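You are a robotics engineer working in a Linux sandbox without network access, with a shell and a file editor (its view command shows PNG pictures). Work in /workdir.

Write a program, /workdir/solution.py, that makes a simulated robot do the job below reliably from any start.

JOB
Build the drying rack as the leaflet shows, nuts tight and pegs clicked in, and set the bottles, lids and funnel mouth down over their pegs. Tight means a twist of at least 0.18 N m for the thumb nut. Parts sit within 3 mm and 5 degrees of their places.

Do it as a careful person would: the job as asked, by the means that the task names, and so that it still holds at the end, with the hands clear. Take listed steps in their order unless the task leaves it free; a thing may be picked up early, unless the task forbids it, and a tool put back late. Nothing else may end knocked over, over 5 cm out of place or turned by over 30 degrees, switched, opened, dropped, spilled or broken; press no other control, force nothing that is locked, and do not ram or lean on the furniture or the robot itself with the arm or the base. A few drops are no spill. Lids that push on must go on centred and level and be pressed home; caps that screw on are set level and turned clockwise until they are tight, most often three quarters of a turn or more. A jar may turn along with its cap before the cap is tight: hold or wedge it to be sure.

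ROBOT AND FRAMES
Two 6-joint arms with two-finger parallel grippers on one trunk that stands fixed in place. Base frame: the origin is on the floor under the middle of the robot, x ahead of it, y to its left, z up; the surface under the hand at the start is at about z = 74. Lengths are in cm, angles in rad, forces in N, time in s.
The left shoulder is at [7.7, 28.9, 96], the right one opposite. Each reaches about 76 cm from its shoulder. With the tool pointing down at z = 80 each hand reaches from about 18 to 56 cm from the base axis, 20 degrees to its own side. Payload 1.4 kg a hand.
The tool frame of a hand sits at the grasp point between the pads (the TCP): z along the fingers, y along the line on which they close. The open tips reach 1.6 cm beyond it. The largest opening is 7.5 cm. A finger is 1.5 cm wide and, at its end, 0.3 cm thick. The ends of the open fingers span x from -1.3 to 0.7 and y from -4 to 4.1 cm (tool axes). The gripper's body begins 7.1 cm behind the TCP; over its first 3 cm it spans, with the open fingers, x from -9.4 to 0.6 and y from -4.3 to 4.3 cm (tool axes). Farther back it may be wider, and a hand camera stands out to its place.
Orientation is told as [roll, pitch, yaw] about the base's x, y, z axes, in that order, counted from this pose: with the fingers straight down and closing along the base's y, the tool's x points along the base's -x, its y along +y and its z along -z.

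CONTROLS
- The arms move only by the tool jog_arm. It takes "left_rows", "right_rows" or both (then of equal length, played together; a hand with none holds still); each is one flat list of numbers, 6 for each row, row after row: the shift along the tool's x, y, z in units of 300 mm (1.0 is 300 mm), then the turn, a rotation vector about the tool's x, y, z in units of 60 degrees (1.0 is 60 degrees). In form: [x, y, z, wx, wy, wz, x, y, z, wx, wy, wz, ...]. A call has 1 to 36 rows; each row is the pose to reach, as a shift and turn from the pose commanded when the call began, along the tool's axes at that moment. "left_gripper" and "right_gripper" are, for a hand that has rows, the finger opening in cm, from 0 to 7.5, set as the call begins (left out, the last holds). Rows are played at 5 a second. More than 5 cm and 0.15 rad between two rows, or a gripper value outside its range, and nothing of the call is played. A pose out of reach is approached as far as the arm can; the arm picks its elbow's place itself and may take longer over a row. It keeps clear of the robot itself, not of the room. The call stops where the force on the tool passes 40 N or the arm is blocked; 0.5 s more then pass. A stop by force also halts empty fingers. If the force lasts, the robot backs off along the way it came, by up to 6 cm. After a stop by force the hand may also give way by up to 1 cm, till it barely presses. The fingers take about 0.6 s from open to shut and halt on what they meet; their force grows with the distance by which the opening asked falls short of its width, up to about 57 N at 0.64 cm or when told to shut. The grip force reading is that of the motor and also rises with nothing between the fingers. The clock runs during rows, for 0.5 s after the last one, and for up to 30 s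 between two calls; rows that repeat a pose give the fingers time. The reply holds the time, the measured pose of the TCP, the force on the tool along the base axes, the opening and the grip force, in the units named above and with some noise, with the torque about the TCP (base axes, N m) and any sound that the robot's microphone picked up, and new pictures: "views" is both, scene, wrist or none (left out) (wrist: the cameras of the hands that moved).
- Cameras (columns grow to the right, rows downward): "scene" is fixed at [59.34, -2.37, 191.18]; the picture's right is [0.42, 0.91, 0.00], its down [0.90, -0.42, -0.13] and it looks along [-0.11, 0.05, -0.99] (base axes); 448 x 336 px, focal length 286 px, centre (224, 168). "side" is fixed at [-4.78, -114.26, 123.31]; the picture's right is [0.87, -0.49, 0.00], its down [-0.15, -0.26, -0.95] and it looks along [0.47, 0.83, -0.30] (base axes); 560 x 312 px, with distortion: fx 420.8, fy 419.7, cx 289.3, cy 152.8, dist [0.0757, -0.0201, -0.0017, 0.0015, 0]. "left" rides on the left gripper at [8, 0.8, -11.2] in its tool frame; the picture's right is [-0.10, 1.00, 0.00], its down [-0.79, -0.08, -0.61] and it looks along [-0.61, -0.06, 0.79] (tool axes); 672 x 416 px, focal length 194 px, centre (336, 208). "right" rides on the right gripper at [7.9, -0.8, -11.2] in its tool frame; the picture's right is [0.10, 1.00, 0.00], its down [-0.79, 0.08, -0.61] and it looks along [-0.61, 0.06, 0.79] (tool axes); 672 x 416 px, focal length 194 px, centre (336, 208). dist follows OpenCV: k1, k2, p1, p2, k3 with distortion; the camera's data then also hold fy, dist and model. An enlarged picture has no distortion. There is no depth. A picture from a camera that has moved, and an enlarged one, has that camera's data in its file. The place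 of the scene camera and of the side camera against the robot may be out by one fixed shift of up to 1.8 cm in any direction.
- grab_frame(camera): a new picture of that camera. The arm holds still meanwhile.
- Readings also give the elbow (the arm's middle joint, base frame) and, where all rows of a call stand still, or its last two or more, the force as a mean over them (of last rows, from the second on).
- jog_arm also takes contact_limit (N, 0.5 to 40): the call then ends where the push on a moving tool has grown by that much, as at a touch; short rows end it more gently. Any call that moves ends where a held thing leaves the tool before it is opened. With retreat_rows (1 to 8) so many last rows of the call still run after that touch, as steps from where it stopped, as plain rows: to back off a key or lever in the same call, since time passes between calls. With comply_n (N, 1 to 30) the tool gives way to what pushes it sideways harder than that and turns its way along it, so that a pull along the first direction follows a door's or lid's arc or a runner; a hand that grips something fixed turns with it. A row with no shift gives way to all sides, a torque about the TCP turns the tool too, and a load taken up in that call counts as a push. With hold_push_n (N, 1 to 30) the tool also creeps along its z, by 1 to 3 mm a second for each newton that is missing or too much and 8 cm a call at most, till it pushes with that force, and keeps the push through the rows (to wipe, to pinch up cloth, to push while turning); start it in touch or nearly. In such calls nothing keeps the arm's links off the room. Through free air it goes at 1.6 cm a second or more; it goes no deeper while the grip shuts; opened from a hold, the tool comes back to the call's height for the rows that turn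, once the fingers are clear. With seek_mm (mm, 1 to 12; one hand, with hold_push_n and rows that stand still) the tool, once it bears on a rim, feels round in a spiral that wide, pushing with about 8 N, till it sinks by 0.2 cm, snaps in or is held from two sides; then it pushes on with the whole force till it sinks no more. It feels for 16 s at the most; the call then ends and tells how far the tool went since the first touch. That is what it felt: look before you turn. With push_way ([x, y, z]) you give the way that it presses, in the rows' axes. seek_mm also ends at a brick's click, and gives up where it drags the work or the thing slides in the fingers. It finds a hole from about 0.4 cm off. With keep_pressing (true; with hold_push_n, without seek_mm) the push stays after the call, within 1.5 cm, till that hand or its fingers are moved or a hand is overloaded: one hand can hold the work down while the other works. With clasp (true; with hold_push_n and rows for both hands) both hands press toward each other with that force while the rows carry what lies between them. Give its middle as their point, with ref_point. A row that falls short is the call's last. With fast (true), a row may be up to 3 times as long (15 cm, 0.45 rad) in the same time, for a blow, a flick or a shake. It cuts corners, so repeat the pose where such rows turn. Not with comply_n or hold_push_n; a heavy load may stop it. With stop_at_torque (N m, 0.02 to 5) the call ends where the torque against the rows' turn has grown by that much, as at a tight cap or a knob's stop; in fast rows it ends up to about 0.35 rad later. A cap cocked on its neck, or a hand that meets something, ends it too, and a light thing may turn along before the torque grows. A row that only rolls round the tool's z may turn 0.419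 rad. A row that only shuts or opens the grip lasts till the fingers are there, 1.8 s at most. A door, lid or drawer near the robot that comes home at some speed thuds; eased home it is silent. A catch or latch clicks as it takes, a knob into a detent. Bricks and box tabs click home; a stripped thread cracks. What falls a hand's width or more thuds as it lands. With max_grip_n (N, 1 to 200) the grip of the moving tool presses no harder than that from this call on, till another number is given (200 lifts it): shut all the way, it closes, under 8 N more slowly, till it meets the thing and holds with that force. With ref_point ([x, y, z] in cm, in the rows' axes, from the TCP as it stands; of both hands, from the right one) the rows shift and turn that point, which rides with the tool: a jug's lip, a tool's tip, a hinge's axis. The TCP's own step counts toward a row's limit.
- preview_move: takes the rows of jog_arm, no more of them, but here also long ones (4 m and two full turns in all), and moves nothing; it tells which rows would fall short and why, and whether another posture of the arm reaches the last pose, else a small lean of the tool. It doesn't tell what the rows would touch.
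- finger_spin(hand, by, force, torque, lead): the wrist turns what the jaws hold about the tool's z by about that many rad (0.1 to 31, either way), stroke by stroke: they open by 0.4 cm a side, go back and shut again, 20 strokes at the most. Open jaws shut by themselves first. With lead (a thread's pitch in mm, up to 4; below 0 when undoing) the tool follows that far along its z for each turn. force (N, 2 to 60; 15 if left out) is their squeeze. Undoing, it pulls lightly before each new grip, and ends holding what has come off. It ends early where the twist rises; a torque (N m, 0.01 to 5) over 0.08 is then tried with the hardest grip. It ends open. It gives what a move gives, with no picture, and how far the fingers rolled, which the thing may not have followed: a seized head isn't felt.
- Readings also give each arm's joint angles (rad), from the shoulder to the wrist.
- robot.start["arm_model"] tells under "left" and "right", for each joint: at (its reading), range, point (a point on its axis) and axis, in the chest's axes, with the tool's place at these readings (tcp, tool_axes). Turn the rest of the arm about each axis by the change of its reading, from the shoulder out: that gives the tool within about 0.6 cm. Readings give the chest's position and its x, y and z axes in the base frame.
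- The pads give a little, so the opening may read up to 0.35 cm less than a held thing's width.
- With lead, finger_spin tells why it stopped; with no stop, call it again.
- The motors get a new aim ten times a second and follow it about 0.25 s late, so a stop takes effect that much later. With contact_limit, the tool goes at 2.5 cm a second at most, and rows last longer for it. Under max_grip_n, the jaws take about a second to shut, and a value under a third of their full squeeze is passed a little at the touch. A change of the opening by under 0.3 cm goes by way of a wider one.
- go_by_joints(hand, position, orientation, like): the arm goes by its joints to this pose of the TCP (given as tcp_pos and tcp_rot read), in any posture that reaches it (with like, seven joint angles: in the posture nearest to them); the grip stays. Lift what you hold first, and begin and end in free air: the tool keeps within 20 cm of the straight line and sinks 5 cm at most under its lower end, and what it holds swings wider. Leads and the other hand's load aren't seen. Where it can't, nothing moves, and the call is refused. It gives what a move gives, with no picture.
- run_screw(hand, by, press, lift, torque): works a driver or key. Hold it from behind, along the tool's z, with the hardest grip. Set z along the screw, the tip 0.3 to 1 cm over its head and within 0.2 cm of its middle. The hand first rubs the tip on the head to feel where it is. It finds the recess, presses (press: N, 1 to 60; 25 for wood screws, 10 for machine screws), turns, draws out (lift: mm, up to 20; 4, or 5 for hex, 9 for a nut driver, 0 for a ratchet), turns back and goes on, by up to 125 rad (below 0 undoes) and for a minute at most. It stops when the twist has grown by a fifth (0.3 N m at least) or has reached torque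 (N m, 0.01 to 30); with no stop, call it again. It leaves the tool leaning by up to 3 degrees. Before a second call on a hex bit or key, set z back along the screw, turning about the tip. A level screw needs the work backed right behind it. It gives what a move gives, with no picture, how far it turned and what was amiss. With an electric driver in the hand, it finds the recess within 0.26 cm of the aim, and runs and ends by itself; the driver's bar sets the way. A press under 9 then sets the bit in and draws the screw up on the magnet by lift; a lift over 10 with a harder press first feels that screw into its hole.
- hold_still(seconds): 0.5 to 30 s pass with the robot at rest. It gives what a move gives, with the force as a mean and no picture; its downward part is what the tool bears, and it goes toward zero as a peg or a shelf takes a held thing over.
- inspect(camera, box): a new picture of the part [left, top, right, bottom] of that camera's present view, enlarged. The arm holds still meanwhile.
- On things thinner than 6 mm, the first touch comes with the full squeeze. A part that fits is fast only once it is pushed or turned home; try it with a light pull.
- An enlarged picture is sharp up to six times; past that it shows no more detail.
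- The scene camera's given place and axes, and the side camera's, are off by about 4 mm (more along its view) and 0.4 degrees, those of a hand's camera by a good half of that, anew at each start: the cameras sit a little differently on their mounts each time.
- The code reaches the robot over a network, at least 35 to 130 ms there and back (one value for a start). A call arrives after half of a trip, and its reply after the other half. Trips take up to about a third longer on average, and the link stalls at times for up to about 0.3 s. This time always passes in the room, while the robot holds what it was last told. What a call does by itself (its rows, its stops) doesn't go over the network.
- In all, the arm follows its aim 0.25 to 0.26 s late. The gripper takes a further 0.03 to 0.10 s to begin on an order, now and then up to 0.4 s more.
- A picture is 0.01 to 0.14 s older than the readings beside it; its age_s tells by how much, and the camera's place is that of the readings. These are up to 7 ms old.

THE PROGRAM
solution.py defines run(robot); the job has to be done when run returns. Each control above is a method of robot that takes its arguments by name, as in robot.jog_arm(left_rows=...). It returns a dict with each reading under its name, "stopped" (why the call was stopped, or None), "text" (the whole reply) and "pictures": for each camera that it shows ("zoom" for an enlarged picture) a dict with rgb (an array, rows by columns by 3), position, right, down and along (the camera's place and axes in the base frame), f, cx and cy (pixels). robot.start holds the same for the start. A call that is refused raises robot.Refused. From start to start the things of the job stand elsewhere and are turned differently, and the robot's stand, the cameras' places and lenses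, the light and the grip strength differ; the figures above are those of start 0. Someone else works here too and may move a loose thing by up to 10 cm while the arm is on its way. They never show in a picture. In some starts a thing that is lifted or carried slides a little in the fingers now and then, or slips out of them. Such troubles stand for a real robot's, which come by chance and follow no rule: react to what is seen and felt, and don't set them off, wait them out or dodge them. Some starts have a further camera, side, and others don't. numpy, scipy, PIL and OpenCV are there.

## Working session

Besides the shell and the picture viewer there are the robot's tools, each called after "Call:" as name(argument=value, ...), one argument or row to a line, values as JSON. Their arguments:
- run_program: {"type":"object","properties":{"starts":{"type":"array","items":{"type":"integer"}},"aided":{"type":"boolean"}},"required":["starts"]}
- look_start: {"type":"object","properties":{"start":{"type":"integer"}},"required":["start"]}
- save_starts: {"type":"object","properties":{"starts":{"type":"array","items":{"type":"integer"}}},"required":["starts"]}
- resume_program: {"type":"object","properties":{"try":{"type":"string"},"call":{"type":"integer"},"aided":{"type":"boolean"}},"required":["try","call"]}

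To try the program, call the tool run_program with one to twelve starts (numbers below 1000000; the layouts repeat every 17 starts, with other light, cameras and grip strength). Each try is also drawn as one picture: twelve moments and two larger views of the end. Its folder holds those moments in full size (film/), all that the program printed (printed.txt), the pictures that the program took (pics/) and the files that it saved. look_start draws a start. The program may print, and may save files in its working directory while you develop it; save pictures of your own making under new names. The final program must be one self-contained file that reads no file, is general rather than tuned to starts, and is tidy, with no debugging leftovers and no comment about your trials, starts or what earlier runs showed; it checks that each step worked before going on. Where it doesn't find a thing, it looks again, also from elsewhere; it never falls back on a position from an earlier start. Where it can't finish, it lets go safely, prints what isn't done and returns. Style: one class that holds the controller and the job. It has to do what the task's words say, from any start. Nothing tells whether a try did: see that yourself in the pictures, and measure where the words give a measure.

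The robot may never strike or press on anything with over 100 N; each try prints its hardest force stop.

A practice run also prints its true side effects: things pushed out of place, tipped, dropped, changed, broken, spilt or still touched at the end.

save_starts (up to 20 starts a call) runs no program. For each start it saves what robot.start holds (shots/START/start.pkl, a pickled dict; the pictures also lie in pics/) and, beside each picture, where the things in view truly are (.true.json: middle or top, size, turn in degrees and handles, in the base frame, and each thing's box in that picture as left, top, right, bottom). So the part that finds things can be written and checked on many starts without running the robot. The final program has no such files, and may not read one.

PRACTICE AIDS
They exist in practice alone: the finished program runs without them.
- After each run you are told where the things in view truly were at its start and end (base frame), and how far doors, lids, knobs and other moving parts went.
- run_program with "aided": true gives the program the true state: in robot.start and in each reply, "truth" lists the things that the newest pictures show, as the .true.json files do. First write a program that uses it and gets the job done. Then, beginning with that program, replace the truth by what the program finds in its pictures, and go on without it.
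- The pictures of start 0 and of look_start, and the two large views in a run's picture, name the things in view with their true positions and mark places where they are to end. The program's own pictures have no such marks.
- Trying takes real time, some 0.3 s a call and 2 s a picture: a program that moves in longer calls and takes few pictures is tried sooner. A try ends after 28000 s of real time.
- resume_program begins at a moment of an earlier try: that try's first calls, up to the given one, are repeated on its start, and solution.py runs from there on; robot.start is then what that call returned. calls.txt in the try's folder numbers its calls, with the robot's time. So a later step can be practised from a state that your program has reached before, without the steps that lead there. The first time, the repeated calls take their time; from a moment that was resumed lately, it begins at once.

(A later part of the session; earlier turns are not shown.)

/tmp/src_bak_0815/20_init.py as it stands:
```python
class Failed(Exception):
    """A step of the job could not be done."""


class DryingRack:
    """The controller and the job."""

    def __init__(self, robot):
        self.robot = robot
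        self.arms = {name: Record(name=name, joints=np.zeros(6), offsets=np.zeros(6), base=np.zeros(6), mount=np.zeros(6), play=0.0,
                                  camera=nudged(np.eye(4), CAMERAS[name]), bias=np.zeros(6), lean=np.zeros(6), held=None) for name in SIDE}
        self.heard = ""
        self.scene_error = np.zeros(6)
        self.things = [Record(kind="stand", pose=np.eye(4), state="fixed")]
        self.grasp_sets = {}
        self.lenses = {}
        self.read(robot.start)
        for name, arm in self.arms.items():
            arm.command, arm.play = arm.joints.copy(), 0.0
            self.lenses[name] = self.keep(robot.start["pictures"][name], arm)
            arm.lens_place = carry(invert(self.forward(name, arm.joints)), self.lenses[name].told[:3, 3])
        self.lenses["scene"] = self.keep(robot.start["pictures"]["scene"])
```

```bash
cd /workdir; cat src/70_hand.py
```

```text
    # ------------------------------------------------------------------ measuring from close by

    def close_up(self, arm, thing, margin, more=()):
        """An enlarged picture of a thing, with a margin round it and more points in it."""
        points = np.vstack([carry(thing.pose, SHAPES[thing.kind].corners[::5])] + list(more))
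        return self.look(arm, (points[:, None] + margin * np.vstack([np.eye(3), -np.eye(3)])).reshape(-1, 3))

    def fit_closely(self, thing, guess, doubt, view):
        """Fits a part to a close-up, the more loosely the larger it is."""
        return self.locate(thing, guess, doubt, [view], 5, np.clip(0.016 * SHAPES[thing.kind].radius, 0.015, 0.035), 0.6)

    @staticmethod
    def refit(thing, pose):
        """Gives a thing a new pose, which for a round part leaves its spin about its axis as it was."""
        between = pose[:3, :3].T @ thing.pose[:3, :3]
        spin = np.arctan2(between[1, 0] - between[0, 1], between[0, 0] + between[1, 1])
        thing.pose = pose if thing.kind == "deck" else pose @ level(0, 0, 0, spin)

    def floor_under(self, thing, point):
        return point[2] - self.headroom(frame(point), np.zeros((1, 3)), self.relief(thing, thing.pose), (0,))[0]

    def examine(self, arm, thing, shift):
        """Measures a resting part from close by. Tells whether it is about where it was thought to be."""
        view = self.close_up(arm, thing, 1.0 + 2 * shift)
        if thing.kind == "deck":
            fit = self.locate(thing, thing.pose, spread(shift, 0.005, 0.15, 0.02), [view], 5)
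        else:
            fit = self.fit_closely(thing, thing.pose, spread(shift, 0.07, 0.2), view)
            if thing.kind == "short peg" and abs(fit.pose[:3, 2] @ unit((fit.pose - view.eye)[:3, 3])) < 0.65 > fit.pose[2, 2]:
                fit, other = (self.fit_closely(thing, pose, spread(0.2, 0.07), view) for pose in (fit.pose, self.flipped(thing.kind, fit.pose)))
                self.log("flip", self.merit(fit), self.merit(other))
                fit = other if self.merit(other) > self.merit(fit) + 0.04 else fit
            elif fit.pose[2, 2] > np.cos(7 * DEG):
                middle = carry(fit.pose, BULGES[thing.kind] * UP)
                floor = self.floor_under(thing, middle)
                guess = level(middle[0], middle[1], floor if abs(floor - fit.pose[2, 3]) < 0.45 else fit.pose[2, 3])
                upright = self.fit_closely(thing, guess, spread(0.2, 0.004, 0.1), view)
                fit = upright if upright.score > fit.score - 0.05 else fit
        self.show(view, thing, fit, "examine")
        if self.merit(fit) < CLOSE[thing.kind]:
            return False
        self.refit(thing, fit.pose)
        return True

    def grips(self, arm):
        """Whether the fingers still have the part between them."""
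        return arm.gap > arm.held.width - 0.55

    def gauge(self, arm, view=None):
        """Measures how the held part sits in the fingers."""
        thing, tool = arm.held, self.tool(arm)
        if not self.grips(arm):
            raise Mishap(f"the {thing.kind} slipped out")
        thing.pose = tool @ thing.grip
        view = view or self.close_up(arm, thing, 1.2)
        axes = np.kron(np.eye(2), tool[:3, :3])
        for slip in (1, 4):
            doubt = np.diag(np.square([0.12 * slip, 0.08, 0.12 * slip, 0.02, 0.035 * slip, 0.02]))
            fit = self.fit_closely(thing, thing.pose, swung(axes @ doubt @ axes.T, tool, thing.pose), view)
            self.show(view, thing, fit, "gauge")
            if self.merit(fit) > CLOSE[thing.kind]:
                self.refit(thing, fit.pose)
                thing.grip = invert(tool) @ thing.pose
                return

    def sight_rack(self, views):
        """Moves the rack and all that is on it to where a hand's camera sees it from its present posture."""
        deck = self.deck
        guess = level(*deck.pose[:2, 3], TABLE + DECK_HEIGHT, yaw_of(deck.pose))
        for shift, yaw in ((0.3, 0.01), (0.7, 0.02), (1.5, 0.08)):
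            doubt = swung(spread(0.2, 0.01), views[0].eye, guess) + spread(shift, 0, 0, yaw)
            fit = self.locate(deck, guess, doubt, views, 5, riders=self.riders(deck))
            self.show(views[-1], deck, fit, "rack")
            if self.merit(fit) > 0.3:
                self.move_rack(fit.pose @ invert(deck.pose))
                return
        raise Mishap("the rack is not where it was")

    def survey_part(self, arm, thing, place):
        """Measures a part on the rack, and gives how far it is from a place: aside, above and leaning."""
        views = [self.look(arm), self.close_up(arm, thing, 1.8)]
        self.sight_rack(views)
        fit = self.fit_closely(thing, thing.pose, spread(0.15, 0.03, 0.2), views[1])
        self.show(views[1], thing, fit, "check")
        if self.merit(fit) < 0.8 * CLOSE[thing.kind]:
            raise Mishap(f"the {thing.kind} is not where it was put")
        self.refit(thing, fit.pose)
        miss = invert(self.deck.pose @ place) @ thing.pose
        self.log("sits", thing.kind, miss[:3, 3], np.degrees(miss[:2, 2]))
        middle = carry(miss, SHAPES[thing.kind].middle)
        self.log("middle", middle, (self.deck.pose @ place)[:2, :2] @ middle[:2])
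        return np.linalg.norm(middle[:2]), miss[2, 3], np.arctan2(np.linalg.norm(miss[:2, 2]), miss[2, 2])

    # ------------------------------------------------------------------ taking and putting

    def carried_points(self, arm):
        """Points on a hand and on what it holds, in the tool's frame."""
        points = [BODY_POINTS, self.both_fingers(np.vstack([TIP_POINTS[::3], ROOT_POINTS]), max(arm.gap, 4))]
        if arm.held is not None:
            points += [carry(arm.held.grip, skin(piece, 2.0)) for piece in SHAPES[arm.held.kind].pieces]
        return np.vstack(points)

    def travel(self, arm, goal, grip=None):
        """Goes up, across over everything and down to a pose of the tool."""
        relief, points = {2.0: np.maximum(self.relief(arm.held)[2.0], TABLE + 6.5)}, self.carried_points(arm)
        ends, columns, ways = (self.tool(arm), goal), [], []
        for pose in ends:
            joints, room = self.joints_for(arm, frame(np.arange(0, 25, 1.5)[:, None] * UP) @ pose)
            columns.append(joints[:max(1, np.argmin(np.r_[room, -1] > 0.01))])
        for lift, fold in itertools.product((-99, 0, 3, 6, 9, 12, 16, 21), (0.0, 0.5, 1.0)):
            top = min(pose[2, 3] for pose in ends) + lift
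            up, down = (joints[:1 + max(0, int((top - pose[2, 3]) / 1.5))] for joints, pose in zip(columns, ends))
            shares = np.linspace(0, 1, 25)[1:-1, None]
            across = up[-1] + shares * (down[-1] - up[-1])
            across[:, 1:4] += fold * np.sin(np.pi * shares) * (PARKED - across)[:, 1:4]
            spare = self.headroom(self.tool(arm, across), points, relief, (2.0,))[0].min()
            ways.append((min(spare, 2.0), -len(ways), np.vstack([up[1:], across, down[::-1]])))
            if spare >= 2.0:
                break
        spare, _, path = max(ways, key=lambda way: way[:2])
        self.log("travel", arm.name, len(ways), round(spare, 1), np.degrees(path[-1]).round())
        self.follow(arm, path, grip=grip, rest=4)

    def park(self, arm):
        joints = PARKED * [SIDE[arm.name], 1, 1, 1, 1, 1]
        if np.abs(arm.joints - joints).max() > 0.1:
            self.travel(arm, self.tool(arm, joints))

    def reach_in(self, arm, goal, grip=None):
        """Travels to a pose once the other arm is out of the way."""
        self.park(next(other for other in self.arms.values() if other is not arm))
        self.travel(arm, goal, grip)

    def rise(self, arm, height):
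        """Goes straight up into free air."""
        self.slide(arm, raised(self.tool(arm), height), 6.0, rest=2)
        if arm.adrift:
            self.anchor(arm)

    @staticmethod
    def height_over(thing, tool):
        """How far the hand must rise from this pose for its fingertips to be above a thing."""
        top = carry(thing.pose, SHAPES[thing.kind].corners)[:, 2].max()
        return max(3.0, top + 1.5 - carry(tool, TIP_POINTS)[:, 2].min())

    @staticmethod
    def holding(arm, pose):
        """The tool's pose that puts the held part at pose."""
        return pose @ invert(arm.held.grip)

    def pick(self, move):
        """Takes a part up, unless it lies so far off that the move must be planned anew."""
        thing, arm = move.thing, move.arm
        thing.pose = move.start
        over = self.height_over(thing, thing.pose @ move.grasp)
        self.reach_in(arm, raised(thing.pose @ move.grasp, over), move.width + move.play)
        if not self.examine(arm, thing, 0.35):
            self.empty_places.append((thing.kind, thing.pose[:3, 3]))
            raise Mishap(f"the {thing.kind} is not where it was")
        relief = self.relief(thing, thing.pose)
        planned, found = self.strain(arm, np.array([move.start, thing.pose]) @ move.grasp, np.full(2, move.width), relief, move.play, 3.5)
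        if found > planned + 0.7 or np.linalg.norm((thing.pose - move.start)[:3, 3]) > 1.2:
            return
        self.slide(arm, raised(thing.pose @ move.grasp, over - 0.7))
        self.slide(arm, raised(thing.pose @ move.grasp, 0.5), 6.0, rest=2)
        self.examine(arm, thing, 0.1)
        self.settle(arm, thing.pose @ move.grasp)
        self.log("at grasp", difference(thing.pose @ move.grasp, self.tool(arm)) * [1, 1, 1, 57, 57, 57])
        if np.linalg.norm((thing.pose @ move.grasp - self.tool(arm))[:3, 3]) > 0.45:
            raise Mishap(f"the hand is kept off the {thing.kind}")
        thing.grip, thing.width = invert(self.tool(arm)) @ thing.pose, move.width
        thing.home, thing.returns = thing.pose, 0
        self.fingers(arm, 0.0)
        self.log("shut", arm.gap, move.width)
        if abs(arm.gap - move.width + 0.1) > 0.45:
            self.fingers(arm, move.width + move.play)
            raise Mishap(f"the fingers missed the {thing.kind}")
        arm.held = thing
        self.rise(arm, 3.5)
        self.gauge(arm)

    def relax(self, arm):
        """Takes the push off the hand where it is."""
        arm.lean = np.zeros(6)
        self.follow(arm, [arm.joints])

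    def release(self, arm):
        """Opens the fingers and goes straight up till they are clear of the part."""
        thing = arm.held
        self.relax(arm)
        thing.pose, arm.held = self.tool(arm) @ thing.grip, None
        for gap in (arm.gap + 0.08, thing.width + NARROW):
            self.fingers(arm, gap)
        self.rise(arm, self.height_over(thing, self.tool(arm)))

    def put_down(self, arm, pose):
        """Puts the held part on the table."""
        thing = arm.held
        self.travel(arm, self.holding(arm, raised(pose, 3.0)))
        self.gauge(arm)
        self.slide(arm, self.holding(arm, raised(pose, 0.45)), 6.0, rest=1)
        self.slide(arm, self.holding(arm, raised(pose, -0.1)), 2.0, push=(thing.grip[:3, 3], 0, 1.2), rest=1)
        self.log("set down", difference(self.tool(arm) @ thing.grip, pose) * [1, 1, 1, 57, 57, 57])
        self.release(arm)
        thing.pose = pose

    def fetch(self, kind, goal):
        """Takes up a part so that it can go to a goal, gripping it anew on the way if need be.

        Gives the arm that holds it, and the goal with the spin that suits this arm.
        """
        for _ in range(14):
            holder = next((arm for arm in self.arms.values() if arm.held), None)
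            loose = [thing for thing in self.things if thing.kind == kind and thing.state == "loose"]
            loose = [thing for thing in loose if np.linalg.norm(thing.pose[:3, 3] - goal[:3, 3]) < 3] or loose
            if not loose:
                raise Mishap(f"no {kind} was found")
            move = self.choose([holder.held] if holder else loose, goal, holder)
            if move.cost > STRAINED and holder is None:
                move = self.make_room(loose, goal, move.cost) or move
            if move.cost == np.inf:
                raise Mishap(f"no {kind} is within reach")
            self.log("move", move.thing.kind, move.arm.name, round(move.cost, 1), "final" if move.final else move.end[:3, 2:].T,
                     move.thing.pose[:3, 3], move.grasp[:3, 2:].T)
            if holder is None:
                self.tried.append(move)
                self.pick(move)
                if move.arm.held and move.thing.kind != kind:
                    self.put_down(move.arm, move.end)
            elif move.final:
                return holder, move.end
            else:
                self.put_down(holder, move.end)
        raise Mishap(f"the {kind} could not be gripped well")

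    def line_up(self, arm, place, heights):
        """Lowers the held part over a place in the deck's frame, measuring both at each height. Gives the goal."""
        thing = arm.held
        for height in heights:
            self.slide(arm, self.holding(arm, raised(self.deck.pose @ place, height)), 6.0, rest=3)
            thing.pose = self.tool(arm) @ thing.grip
            views = [self.look(arm), self.close_up(arm, thing, 1.5, [(self.deck.pose @ place)[:3, 3]])]
            self.gauge(arm, views[1])
            self.sight_rack(views)
            self.log("miss", height, difference(raised(self.deck.pose @ place, height), thing.pose) * [1, 1, 1, 57, 57, 57])
        return self.deck.pose @ place

    def tap_in(self, arm, goal, entry, sunk, force=7.0):
        """Moves the held part round in widening circles on the rim of its place, tapping it down, till it sinks in."""
        thing, aim = arm.held, raised(goal, entry)
        for count, radius in enumerate((0.08, 0.18, 0.28, 0.2, 0.38, 0.48)):
            offsets = np.vstack([np.zeros((0 if count else 4, 3)), circle(12 if radius < 0.2 else 18) * radius, np.zeros((4, 3))])
            pushes = np.r_[np.resize([force, -2.0], len(offsets) - 2), force, force]
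            commands = self.joints_for(arm, self.holding(arm, frame(offsets) @ aim))[0]
            self.play(arm, commands + pushes[:, None] * self.torques(arm, commands[0], thing.grip[:3, 3]) / STIFFNESS)
            arm.lean = np.zeros(6)
            thing.pose = self.tool(arm) @ thing.grip
            miss = (thing.pose - goal)[:3, 3]
            self.log("tapped", radius, difference(thing.pose, goal) * [1, 1, 1, 57, 57, 57])
            if miss[2] < sunk:
                return True
            aim = frame(np.clip(miss, -0.3, 0.3) * [-0.5, -0.5, 0]) @ aim
        return False
```

```bash
cd /workdir; cat src/80_job.py src/99_run.py
```

```text
    # ------------------------------------------------------------------ the steps of the job

    def bring(self, kind, place, height):
        """Brings a part to a height over a place in the deck's frame. Gives its arm, and the place as it is spun."""
        arm, goal = self.fetch(kind, self.deck.pose @ place)
        self.travel(arm, self.holding(arm, raised(goal, height)))
        return arm, invert(self.deck.pose) @ goal

    def seat(self):
        """The deck's pose on the pan's studs, its row of four holes away from the robot."""
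        return raised(self.pan.pose, DECK_HEIGHT) @ level(0, 0, 0, np.pi * (self.pan.pose[0, 1] < 0))

    def sight_pan(self, view, shift):
        """Where a picture shows the pan, which is in doubt by a shift. None if it shows too little of it."""
        doubt = swung(spread(shift, 0.02 * shift), view.eye, self.pan.pose)
        fit = self.locate(self.pan, self.pan.pose, doubt, [view], 5)
        self.show(view, self.pan, fit, "pan")
        if fit.points > 30 and (fit.score < 0.25 or np.linalg.norm((fit.pose - self.pan.pose)[:2, 3]) > 0.9):
            raise Mishap("the pan is not where it was")
        return level(*fit.pose[:2, 3], TABLE, yaw_of(fit.pose)) if fit.points > 30 else None

    def mount_deck(self):
        """Lays the deck on the pan's studs. It hides them on the way, so the empty hand looks at the pan first."""
        deck, pan, move = self.deck, self.pan, self.choose([self.deck], self.seat())
        if move.cost < np.inf:
            over = raised(self.seat(), 8.0) @ move.grasp
            tools = frame(np.outer([7, 5, 3, 0], unit(over[:3, 0] * [1, 1, 0]))) @ over
            self.reach_in(move.arm, tools[np.argmax(np.minimum(self.joints_for(move.arm, tools)[1], 0.05))], move.width + NARROW)
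            seen = self.sight_pan(self.look(move.arm), 0.3)
            self.move_rack(np.eye(4) if seen is None else seen @ invert(pan.pose))
        arm, _ = self.fetch("deck", self.seat())
        self.sight_pan(self.look(None, carry(pan.pose, SHAPES["pan"].corners * 1.2)), 0.3)
        self.travel(arm, self.holding(arm, raised(self.seat(), 5.0)))
        for yaw in np.array([0, 0.6, -0.6, 1.2, -1.2]) * DEG:
            goal = self.seat() @ level(0, 0, 0, yaw)
            self.gauge(arm)
            self.settle(arm, self.holding(arm, raised(goal, 3.0)))
            self.gauge(arm)
            if self.tap_in(arm, goal, 2.4, 1.95, 9.0):
                self.gauge(arm)
                self.log("ends", carry(invert(goal) @ deck.pose, STUD_HOLES)[:, 2])
                if carry(invert(goal) @ deck.pose, STUD_HOLES)[:, 2].max() < 2.15:
                    break
        else:
            raise Mishap("the deck did not find its studs")
        deck.home = goal = level(*deck.pose[:2, 3], goal[2, 3], yaw_of(deck.pose))
        for height in (1.2, 0.0):
            self.slide(arm, self.holding(arm, raised(goal, height)), 3.0, push=(deck.grip[:3, 3], 3, 3))
        self.log("down", difference(self.tool(arm) @ deck.grip, self.seat()) * [1, 1, 1, 57, 57, 57])
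        self.release(arm)
        deck.pose, view = self.seat(), self.look(arm)
        fits = [self.locate(thing, thing.pose, swung(spread(0.25, 0.006), view.eye, pan.pose), [view], 5) for thing in (deck, pan)]
        self.log("seated", [(round(fit.score, 2), fit.points) for fit in fits], difference(fits[0].pose, fits[1].pose))
        if min(fit.score for fit in fits) < 0.3 or np.linalg.norm((fits[0].pose - fits[1].pose)[:2, 3]) > 0.7:
            raise Mishap("the deck is not seated")
        return deck

    def start_nut(self, place):
        """Sets a thumb nut on a stud."""
        arm, place = self.bring("nut", place, 4.5)
        nut = arm.held
        if not any(self.tap_in(arm, self.line_up(arm, place, heights), 1.2, 0.87) for heights in ((3.0, 1.7), (1.9,))):
            raise Mishap("the nut did not find its stud")
        nut.home = self.deck.pose @ place
        self.release(arm)
        if self.survey_part(arm, nut, place)[0] > 0.4:
            raise Mishap("the nut does not sit on its stud")
        nut.state, nut.turned = "started", 0.0
        return nut

    def widest_stroke(self, nut, goal):
        """The arm and the grasp that can turn a nut farthest, with the nut's first and last spin."""
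        relief, strokes = self.relief(nut), []
        grasps, widths, tilts, drawbacks = self.grasps("nut")
        for arm in self.arms.values():
            costs, poses = self.stances(arm, "nut", goal, grasps, widths, relief, NARROW, 48)
            for grasp, drawback, row in zip(grasps, drawbacks, np.roll(costs, 24, 1)):
                edges = np.flatnonzero(np.diff(np.r_[0, row < 2.2, 0])).reshape(-1, 2)
                strokes += [Record(arm=arm, grasp=grasp, first=yaw_of(poses[end - 25]), span=(end - 1 - begin) * 7.5 * DEG,
                                   drawback=drawback + row[begin:end].mean()) for begin, end in edges]
        if not strokes:
            raise Mishap("the nut is out of reach")
        return max(strokes, key=lambda stroke: stroke.span - stroke.drawback)

    def tighten(self, nut, place):
        """Screws a nut down stroke by stroke, till it resists the turn with well over the twist that is asked for."""
        stroke = self.widest_stroke(nut, self.deck.pose @ place)
        arm, unseen = stroke.arm, np.inf
        self.log("stroke", arm.name, np.degrees(stroke.span), stroke.grasp[:3, 2:].T)

        def tools(angles, lift=0.0):
            centre = (self.deck.pose @ place)[:3, 3] + (max(NUT_REST - PITCH * nut.turned / (2 * np.pi), 0) + lift) * UP
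            return frame(centre, turn(np.multiply.outer(stroke.first - angles, UP))) @ stroke.grasp

        def twist(angles, **options):
            return self.follow(arm, self.joints_for(arm, tools(angles))[0], push=([0, 0, 1], 8.0, 8.0), **options)

        angles = np.linspace(0, stroke.span, 25)
        while nut.turned < 75:
            if unseen > 9:
                self.reach_in(arm, tools(0.0, 3.0), nut.width + 1.6)
                self.sight_rack([self.look(arm), self.close_up(arm, nut, 4.0)])
                self.slide(arm, tools(0.0, 1.0))
                unseen = 0.0
            self.settle(arm, tools(0.0))
            self.fingers(arm, 0.0)
            if abs(arm.gap - nut.width) > 0.5:
                nut.state = "loose"
                raise Mishap("the nut is not on its stud")
            whole, angle = twist(angles[1:], stop_at_torque=0.35), stroke.span
            if not whole:
                angle = (0.3 - difference(self.tool(arm), tools(0.0))[5]) % (2 * np.pi) - 0.3
                for further in np.arange(angle + 0.1, min(angle + 0.45, stroke.span + 0.1), 0.1):
                    twist(np.array([further]), rest=2)
                    self.log("twist", np.degrees([angle, further]), arm.moment)
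                    if not 0.2 < arm.moment[2] < TIGHT:
                        break
            tight = not whole and arm.moment[2] >= TIGHT
            nut.turned, unseen = nut.turned + max(angle, 0.5), unseen + (angle if whole else np.inf)
            self.log("stroked", whole, arm.gap, np.degrees(nut.turned), arm.moment, arm.force)
            self.relax(arm)
            self.fingers(arm, nut.width + 1.6)
            if unseen > 9:
                self.rise(arm, 3.0)
            else:
                self.follow(arm, self.joints_for(arm, tools(angles[-2::-1]))[0], rest=1)
            if tight:
                return
        raise Failed("a nut does not get tight")

    def fit_nut(self, place):
        nut = next((thing for thing in self.things if thing.state == "started"), None) or self.start_nut(place)
        self.tighten(nut, place)
        nut.pose = self.deck.pose @ place
        return nut

    def fit_peg(self, kind, place):
        """Sets a peg in a hole and presses it till it clicks."""
        arm, place = self.bring(kind, place, 4.5)
        peg, self.heard = arm.held, ""
        if not any(self.tap_in(arm, self.line_up(arm, place, heights), 1.0, 0.6, 6.0) for heights in ((3.0, 1.5), (1.7,))):
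            raise Mishap("the peg did not find its hole")
        peg.home = self.deck.pose @ place
        for force in (13, 19, 26):
            if "snap" not in self.heard:
                self.slide(arm, self.holding(arm, self.deck.pose @ place), 2.0, push=(peg.grip[:3, 3], 6, force), rest=2)
                self.log("pressed", force, difference(self.tool(arm) @ peg.grip, self.deck.pose @ place) * [1, 1, 1, 57, 57, 57], self.heard)
        self.release(arm)
        peg.pose = self.deck.pose @ place
        if "snap" not in self.heard and self.survey_part(arm, peg, place)[1] > 0.15:
            peg.pose = self.flipped(kind, peg.pose) if kind == "short peg" else peg.pose  # its ends are easily mixed up
            raise Mishap("the peg did not click")
        return peg

    def fit_cover(self, kind, place):
        """Sets a bottle, a lid or the funnel mouth down over a peg."""
        for astray in ASTRAY:
            arm, spun = self.bring(kind, place, COVERS[kind] + 2.5)
            cover, goal = arm.held, self.line_up(arm, spun, (COVERS[kind] + 1.2, 1.2))
            self.settle(arm, self.holding(arm, raised(goal, 0.08)), 0.06)
            self.log("set down", difference(self.tool(arm) @ cover.grip, goal) * [1, 1, 1, 57, 57, 57])
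            self.release(arm)
            aside, above, lean = self.survey_part(arm, cover, spun)
            if aside < astray and above < 0.6 and lean < 4 * DEG:
                return cover
        raise Mishap(f"the {kind} does not sit right")

    @staticmethod
    def place(step):
        """Where a step's part belongs, in the deck's frame."""
        kind, hole = STEPS[step]
        return frame(np.array(hole) - ("peg" in kind) * UP)

    def install(self, step):
        """Does one step of the leaflet."""
        kind, place = STEPS[step][0], self.place(step)
        if kind == "deck":
            thing = self.mount_deck()
        elif kind == "nut":
            thing = self.fit_nut(place)
        elif kind in COVERS:
            thing = self.fit_cover(kind, place)
        else:
            thing = self.fit_peg(kind, place)
        thing.state, self.done[step], self.shunned = "placed", thing, []

    def open_steps(self):
        return [step for step in range(len(STEPS)) if step not in self.done or self.done[step].state != "placed"]

    def clear_hands(self):
        """Puts back what a hand still holds, and takes both hands away from the table."""
        for arm in self.arms.values():
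            if arm.held is not None and not self.grips(arm):
                arm.held = None
            thing = arm.held
            if thing is not None:
                thing.returns += 1
                if thing.returns > 2 or np.linalg.norm((self.tool(arm) @ thing.grip - thing.home)[:3, 3]) < 1.2:
                    self.release(arm)
                else:
                    self.rise(arm, 3.0)
                    self.put_down(arm, thing.home)
            elif self.tool(arm)[2, 3] < TABLE + 14:
                self.fingers(arm, arm.gap + NARROW)
                self.rise(arm, 4.0)
        for arm in self.arms.values():
            self.park(arm)

    def work(self):
        """Does the job. After a mishap it clears its hands, looks everything over and goes on from there."""
        mishaps, unsure, inspected = Counter(), False, False
        try:
            while True:
                step = min(self.open_steps(), default=None)
                try:
                    if unsure:
                        self.clear_hands()
                        if self.deck is not None:
                            self.take_stock(step)
                        unsure = False
                    elif self.deck is None:
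                        self.survey()
                    elif step is not None:
                        self.log("STEP", step, STEPS[step][0])
                        self.install(step)
                        self.save(str(step))
                        inspected = False
                    elif not inspected:
                        unsure = inspected = True
                    else:
                        break
                except Mishap as mishap:
                    self.log("MISHAP", mishap)
                    mishaps[step], unsure = mishaps[step] + 1, True
                    self.shunned += self.tried[-1:]
                    if mishaps[step] > 7:
                        raise Failed(mishap) from mishap
        except (Failed, self.robot.Refused) as error:
            print(f"Stopped: {error}. Not done:", ", ".join(STEPS[step][0] for step in self.open_steps()))
        for _ in range(4):
            with suppress(Mishap, self.robot.Refused):
                self.clear_hands()
                break


def run(robot):
    DryingRack(robot).work()
```

```bash
cd /workdir; cat src/10_head.py src/20_init.py src/30_arm.py
```

```text
"""Builds the drying rack with two soft arms and puts the bottles, funnel and lids on it.

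Lengths are in cm and angles in rad. Poses are 4 x 4 matrices in the base frame. A round part's
frame has its origin in the end that is to point down, and its z along the part.
"""
import itertools
from collections import Counter
from contextlib import suppress
from types import SimpleNamespace as Record

import cv2
import numpy as np
from numpy.linalg import inv as invert
from scipy.optimize import least_squares
from scipy.spatial import ConvexHull
from scipy.spatial.transform import Rotation

DEG = np.pi / 180
UP = np.array([0.0, 0.0, 1.0])
TABLE = 74.0
CELL = 0.25
DICE = np.random.default_rng(0).standard_normal((600, 6)) * np.linspace(0, 1.4, 600)[:, None]
GRID = np.stack(np.meshgrid(np.arange(12, 88, CELL), np.arange(-78, 78, CELL), indexing="ij"), -1)

# The arms. Joints are counted alike on both: yaw, shoulder, elbow, wrist pitch, wrist yaw, roll.
SIDE = {"left": 1.0, "right": -1.0}
LINKS = np.array([[0, 0, 0], [2, 0, 0], [0, 0, 26.4], [24.5, 0, 6], [7.4, 0, 0], [0, 0, 0]], float)
JOINT_AXES = (2, 1, 1, 1, 2, 0)
JOINT_LOW = np.array([-1.9, -1.53, -1.06, -1.535, -1.535, -2.055])
JOINT_HIGH = np.array([1.9, 2.05, 1.48, 1.535, 1.535, 2.055])
FLANGE = np.array([[0, 0, 1, 16.63], [0, 1, 0, 0], [-1, 0, 0, -4.4], [0, 0, 0, 1]], float)
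FINGERS_DOWN = np.diag([-1.0, 1.0, -1.0])
LINK_MASSES = (0.0, 1.24, 0.85, 0.46, 0.35, 0.65)  # kg
STIFFNESS = np.array([80.0, 80.0, 80.0, 20.0, 20.0, 9.0])  # N m / rad
DEAD_BAND = np.array([0.23, 0.22, 0.24, 0.38, 0.34, 0.32]) * DEG  # of an unloaded joint, from its friction
LOAD_BAND = 0.06 * DEG  # added to that per N m
FLEX = np.array([0.0, 0.05, 0.1, 0.6, 0.6, 0.0]) * DEG  # unread bending per N m
YAW_PLAY = 0.16 * DEG  # unread backlash of the first joint, to either side
BASE_TILT = np.array([0, 0, 0, 0, -0.8 * DEG, 0])
PARKED = np.array([1.15, -0.25, 0.35, 1.25, 0.0, 0.0])
# From where a hand looks the table over: ahead of and beside the pan, height, yaw outward and tilt.
STATIONS = ((-19, 44, 95, 10, 0), (-5, 38, 94, 45, 25), (1, 34, 94, 0, 25), (-6, 28, 95, -65, 15), (-5, 18, 94, -20, 25),
            (-12, 14, 94, 45, 20), (-20, 16, 96, -15, 0))
CAMERAS = {"left": [7.96, 0.78, -11.21, -0.496, -0.548, 1.602], "right": [7.94, -0.79, -11.16, -0.533, -0.484, 1.415]}


class Failed(Exception):
    """A step of the job could not be done."""


class Mishap(Exception):
    """Something went otherwise than planned, and is worth another try."""


class DryingRack:
    """The controller and the job."""

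    def __init__(self, robot):
        self.robot = robot
        self.arms = {name: Record(name=name, joints=np.zeros(6), offsets=np.zeros(6), base=np.zeros(6), mount=np.zeros(6), play=0.0,
                                  camera=nudged(np.eye(4), CAMERAS[name]), drag=np.zeros(6), lean=np.zeros(6), held=None, adrift=False) for name in SIDE}
        self.heard = ""
        self.scene_error = np.zeros(6)
        self.things = [Record(kind="stand", pose=np.eye(4), state="fixed")]
        self.pan = self.deck = None
        self.done, self.rounds = {}, 0
        self.empty_places, self.tried, self.shunned = [], [], []
        self.grasp_sets = {}
        self.lenses = {}
        self.read(robot.start)
        for name, arm in self.arms.items():
            arm.command, arm.play = arm.joints.copy(), 0.0
            self.lenses[name] = self.keep(robot.start["pictures"][name], arm)
            arm.lens_place = carry(invert(self.forward(name, arm.joints)), self.lenses[name].told[:3, 3])
        self.lenses["scene"] = self.keep(robot.start["pictures"]["scene"])

    # ------------------------------------------------------------------ kinematics

    @staticmethod
    def joint_frames(hand, joints):
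        """The frames of the six joints and, last, of the tool. Works on stacks of postures."""
        joints = np.asarray(joints, float)
        pose, frames = frame([6, 30 * SIDE[hand], 96]), []
        for index, axis in enumerate(JOINT_AXES):
            link = frame(np.broadcast_to(LINKS[index], joints.shape[:-1] + (3,)))
            a, b = (axis + 1) % 3, (axis + 2) % 3
            link[..., a, a] = link[..., b, b] = np.cos(joints[..., index])
            link[..., b, a] = np.sin(joints[..., index])
            link[..., a, b] = -link[..., b, a]
            pose = pose @ link
            frames.append(pose)
        return frames + [pose @ FLANGE]

    def forward(self, hand, joints):
        return self.joint_frames(hand, joints)[-1]

    @staticmethod
    def inverse(hand, tool):
        """The joint angles that give tool poses, and how far these keep from the joints' ends."""
        wrist = (tool @ invert(FLANGE))[..., :3, 3] - [6, 30 * SIDE[hand], 96]
        yaw = np.arctan2(wrist[..., 1], wrist[..., 0])
        cos, sin = np.cos(yaw), np.sin(yaw)
        x, y, z = (tool[..., :3, index] for index in range(3))
        swing = np.arcsin(np.clip(cos * z[..., 1] - sin * z[..., 0], -1, 1))
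        pitch = np.arctan2(-z[..., 2], cos * z[..., 0] + sin * z[..., 1])
        normal = np.stack([np.sin(pitch) * cos, np.sin(pitch) * sin, np.cos(pitch)], -1)
        roll = np.arctan2((y * normal).sum(-1), -(x * normal).sum(-1))
        out = np.hypot(wrist[..., 0], wrist[..., 1]) - LINKS[1, 0] - LINKS[4, 0] * np.cos(pitch)
        high = wrist[..., 2] + LINKS[4, 0] * np.sin(pitch)
        upper, lower = np.linalg.norm(LINKS[2:4], axis=1)
        bend = np.arccos(np.clip((out ** 2 + high ** 2 - upper ** 2 - lower ** 2) / (2 * upper * lower), -1, 1))
        shoulder = np.arctan2(out, high) - np.arctan2(lower * np.sin(bend), upper + lower * np.cos(bend))
        elbow = bend - np.arctan2(LINKS[3, 0], LINKS[3, 2])
        joints = np.stack([yaw, shoulder, elbow, pitch - shoulder - elbow, swing, roll], -1)
        return joints, np.minimum(joints - JOINT_LOW, JOINT_HIGH - joints).min(-1)

    def jacobian(self, hand, joints, point):
        """Shift (cm) of a point given in the tool's frame, and the tool's turn, per rad of each joint."""
        frames = self.joint_frames(hand, joints)
        axes = np.array([frames[index][:3, axis] for index, axis in enumerate(JOINT_AXES)])
        levers = carry(frames[6], point) - np.array([pose[:3, 3] for pose in frames[:6]])
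        return np.hstack([np.cross(axes, levers), axes]).T

    def loads(self, hand, joints):
        """The torque of the arm's own weight on each joint."""
        frames = self.joint_frames(hand, joints)
        origins = [pose[..., :3, 3] for pose in frames]
        middles = [(origins[index] + origins[index + 1]) / 2 for index in range(5)]
        middles.append(carry(frames[5], [7, 0, 0]))
        torques = []
        for index, axis in enumerate(JOINT_AXES):
            moment = sum(LINK_MASSES[k] * (middles[k] - origins[index]) for k in range(index, 6))
            torques.append((np.cross(moment, -0.0981 * UP) * frames[index][..., :3, axis]).sum(-1))
        return np.stack(torques, -1)

    def true_joints(self, arm, joints):
        return joints + arm.offsets + FLEX * self.loads(arm.name, joints) + np.eye(6)[0] * arm.play

    @staticmethod
    def footing(arm):
        """What takes an arm from where it is told to stand to where it truly stands."""
        foot = frame([6, 30 * SIDE[arm.name], 96])
        return nudged(foot, arm.base + BASE_TILT) @ invert(foot)

    def tool(self, arm, joints=None):
        """Where the tool truly is, now or at these joint readings."""
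        return self.footing(arm) @ self.forward(arm.name, self.true_joints(arm, arm.joints if joints is None else joints))

    def joints_for(self, arm, tool):
        """The joint readings at which the tool truly has these poses, and their room to the ends."""
        joints, room = self.inverse(arm.name, invert(self.footing(arm)) @ tool)
        joints = joints - arm.offsets - FLEX * self.loads(arm.name, joints)
        return joints, np.minimum(room + 0.05, np.minimum(joints - JOINT_LOW, JOINT_HIGH - joints).min(-1))

    # ------------------------------------------------------------------ motion

    def note_joints(self, arm, joints):
        arm.play = np.clip(arm.play - (joints[0] - arm.joints[0]), -YAW_PLAY, YAW_PLAY)
        arm.joints = joints

    def read(self, reply):
        """Takes in the readings of a reply."""
        self.reply = reply if "time_s" in reply else self.reply
        self.heard += "".join(line for line in reply["text"].lower().splitlines() if "heard" in line)
        for name, arm in self.arms.items():
            if name + "_tcp_pos" in reply:
                rotation = Rotation.from_euler("xyz", reply[name + "_tcp_rot"]).as_matrix() @ FINGERS_DOWN
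                self.note_joints(arm, self.inverse(name, frame(reply[name + "_tcp_pos"], rotation))[0])
                arm.gap, arm.angles = reply[name + "_finger_gap"], reply[name + "_joint angles"]
                arm.force = np.array(reply[name + "_ft_force"])
                arm.moment = np.array(reply[name + "_moment"])
        return reply

    def play(self, arm, commands, grip=None, **options):
        """Sends joint commands, one a row, as rows of jog_arm. Tells whether all of them ran."""
        commands = np.clip(np.atleast_2d(commands), JOINT_LOW, JOINT_HIGH)
        poses = self.forward(arm.name, np.vstack([arm.command, commands]))
        steps = difference(poses[1:], poses[:-1])
        pieces = np.ceil(np.maximum(np.linalg.norm(steps[:, :3], axis=1) / 4.8,
                                    np.linalg.norm(steps[:, 3:], axis=1) / 0.144) + 1e-6).astype(int)
        commands = np.vstack([np.linspace(a, b, count + 1)[1:] for a, b, count
                              in zip(np.vstack([arm.command, commands]), commands, pieces)])
        if grip is not None:
            options[arm.name + "_gripper"] = float(np.clip(grip, 0, 7.5))
        while len(commands):
            poses = invert(self.forward(arm.name, arm.command)) @ self.forward(arm.name, commands[:36])
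            rows = difference(poses, np.eye(4))
            far = np.flatnonzero(np.linalg.norm(rows[:, 3:], axis=1) > 2.7)
            rows = rows[:far[0]] if len(far) else rows
            options[arm.name + "_rows"] = (rows / np.repeat([30, 60 * DEG], 3)).ravel().tolist()
            reply = self.read(self.robot.jog_arm(**options))
            arm.command, commands = commands[len(rows) - 1], commands[len(rows):]
            if reply["stopped"] or "out of reach" in reply["text"]:
                self.log("STOP", reply["stopped"], "|", [line for line in reply["text"].splitlines() if "reach" in line or "stop" in line])
                arm.command, arm.lean, arm.adrift = arm.joints.copy(), np.zeros(6), True
                if "stop_at_torque" in options:
                    return False
                raise Mishap(reply["stopped"] or "a pose was out of reach")
        return True

    def bands(self, arm, joints):
        """By how much friction makes each joint trail its command."""
        return DEAD_BAND + LOAD_BAND * np.abs(self.loads(arm.name, joints)) + arm.drag

    def follow(self, arm, path, speed=20.0, grip=None, rest=0, push=None, **options):
        """Moves through postures, easing in and out, with the command led ahead of the friction.

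        Where it rests at the end, it learns from its miss what the robot holds as commanded, and the friction.
        Push is a point on the tool and the downward forces there at the start and the end, in N.
        """
        path = np.vstack([arm.joints, path])
        dense = np.vstack([path[:1]] + [np.linspace(a, b, 7)[1:] for a, b in zip(path, path[1:])])
        poses = self.forward(arm.name, dense)
        steps = difference(poses[1:], poses[:-1])
        clock = np.r_[0, np.cumsum(1e-6 + np.maximum(np.linalg.norm(steps[:, :3], axis=1) / speed,
                                                     np.linalg.norm(steps[:, 3:], axis=1) / 0.68))]
        ramp = min(0.5, clock[-1])
        times = np.linspace(0, clock[-1] + ramp, int(np.ceil((clock[-1] + ramp) * 5)) + 1)[1:]
        done = (times ** 2 - np.maximum(times - ramp, 0) ** 2 - np.maximum(times - clock[-1], 0) ** 2) / (2 * ramp)
        wanted = np.stack([np.interp(done, clock, dense[:, index]) for index in range(6)], 1)
        commands, turning_point, lean = [], arm.joints.copy(), arm.lean.copy()
        for joints, band in zip(wanted, self.bands(arm, wanted)):
            moved = np.abs(joints - turning_point) > 0.035 * DEG
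            lean = np.where(moved, np.sign(joints - turning_point), lean)
            turning_point = np.where(moved, joints, turning_point)
            commands.append(joints + lean * band)
        commands = np.array(commands + commands[-1:] * rest)
        if push is not None:
            forces = np.interp(np.arange(1, len(commands) + 1), [0, max(1, len(commands) - 1)], push[1:])
            for command, force in zip(commands, forces):
                command += force * self.torques(arm, command, push[0]) / STIFFNESS
        if not self.play(arm, commands, grip, **options):
            return False
        arm.lean = lean
        if push is None and rest:
            miss = np.clip(wanted[-1] - arm.joints, -0.7 * DEG, 0.7 * DEG) * (np.abs(path[-1] - path[0]) > 0.5 * DEG)
            self.log("~", arm.name, speed, rest, np.degrees([wanted[-1] - arm.joints, path[-1] - path[0], 0 * arm.drag, arm.drag, wanted[-1]]).ravel(), lean)
            arm.command, arm.drag = arm.command - 0.22 * miss, arm.drag + 0.08 * miss * lean
        return True

    def line(self, arm, goal, start=None):
        """The postures on a straight way of the tool."""
        start = self.tool(arm) if start is None else start
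        step = difference(goal, start)
        count = 1 + int(np.linalg.norm(step[:3]) / 1.5 + np.linalg.norm(step[3:]) / 0.15)
        path = self.joints_for(arm, nudged(start, np.arange(1, count + 1)[:, None] / count * step))[0]
        shift = path[-1, 0] - arm.joints[0] - arm.play
        path[:, 0] -= -np.sign(shift) * YAW_PLAY if abs(shift) > 0.035 * DEG else arm.play
        return path

    def slide(self, arm, goal, speed=8.0, **options):
        return self.follow(arm, self.line(arm, goal), speed, **options)

    def trim(self, arm, goal, point, within):
        """Brings a point on the tool this near to its place at a goal. Only the wrist moves, as it sticks least."""
        for _ in range(3):
            miss = carry(goal - self.tool(arm), point) * [1, 1, 0.5]
            self.log("trim", miss)
            if np.linalg.norm(miss[:2]) < within:
                break
            slopes, step = self.jacobian(arm.name, arm.joints, point)[:3, 3:5] * [[1], [1], [0.5]], np.zeros(6)
            step[3:5] = np.clip(np.linalg.lstsq(slopes, miss, rcond=None)[0], -1.2 * DEG, 1.2 * DEG)
            arm.lean = np.sign(step) * (np.abs(step) > 0.1 * DEG)
            self.play(arm, [arm.joints + step + 0.8 * arm.lean * self.bands(arm, arm.joints)] * 2)

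    def settle(self, arm, goal, within=0.08):
        """Goes straight to a goal in free air, with care for the place of what the hand holds."""
        self.slide(arm, goal, 6.0, rest=1)
        self.trim(arm, goal, np.zeros(3) if arm.held is None else arm.held.grip[:3, 3], within)

    def torques(self, arm, joints, point):
        """The joints' torques with which a point on the tool presses down with 1 N."""
        return -self.jacobian(arm.name, joints, point)[2] / 100

    def fingers(self, arm, gap, **options):
        self.play(arm, [arm.command] * 2, gap, **options)

    def anchor(self, arm):
        """Makes the pose that the robot holds as commanded known again. Only in free air."""
        tool = self.forward(arm.name, arm.joints)
        angles = Rotation.from_matrix(tool[:3, :3] @ FINGERS_DOWN).as_euler("xyz")
        command = arm.joints.copy()
        try:
            self.read(self.robot.go_by_joints(hand=arm.name, position=tool[:3, 3].tolist(), orientation=angles.tolist(),
                                              like=arm.angles))
        except self.robot.Refused:
            return
        arm.command, arm.lean, arm.adrift = command, np.zeros(6), False
```

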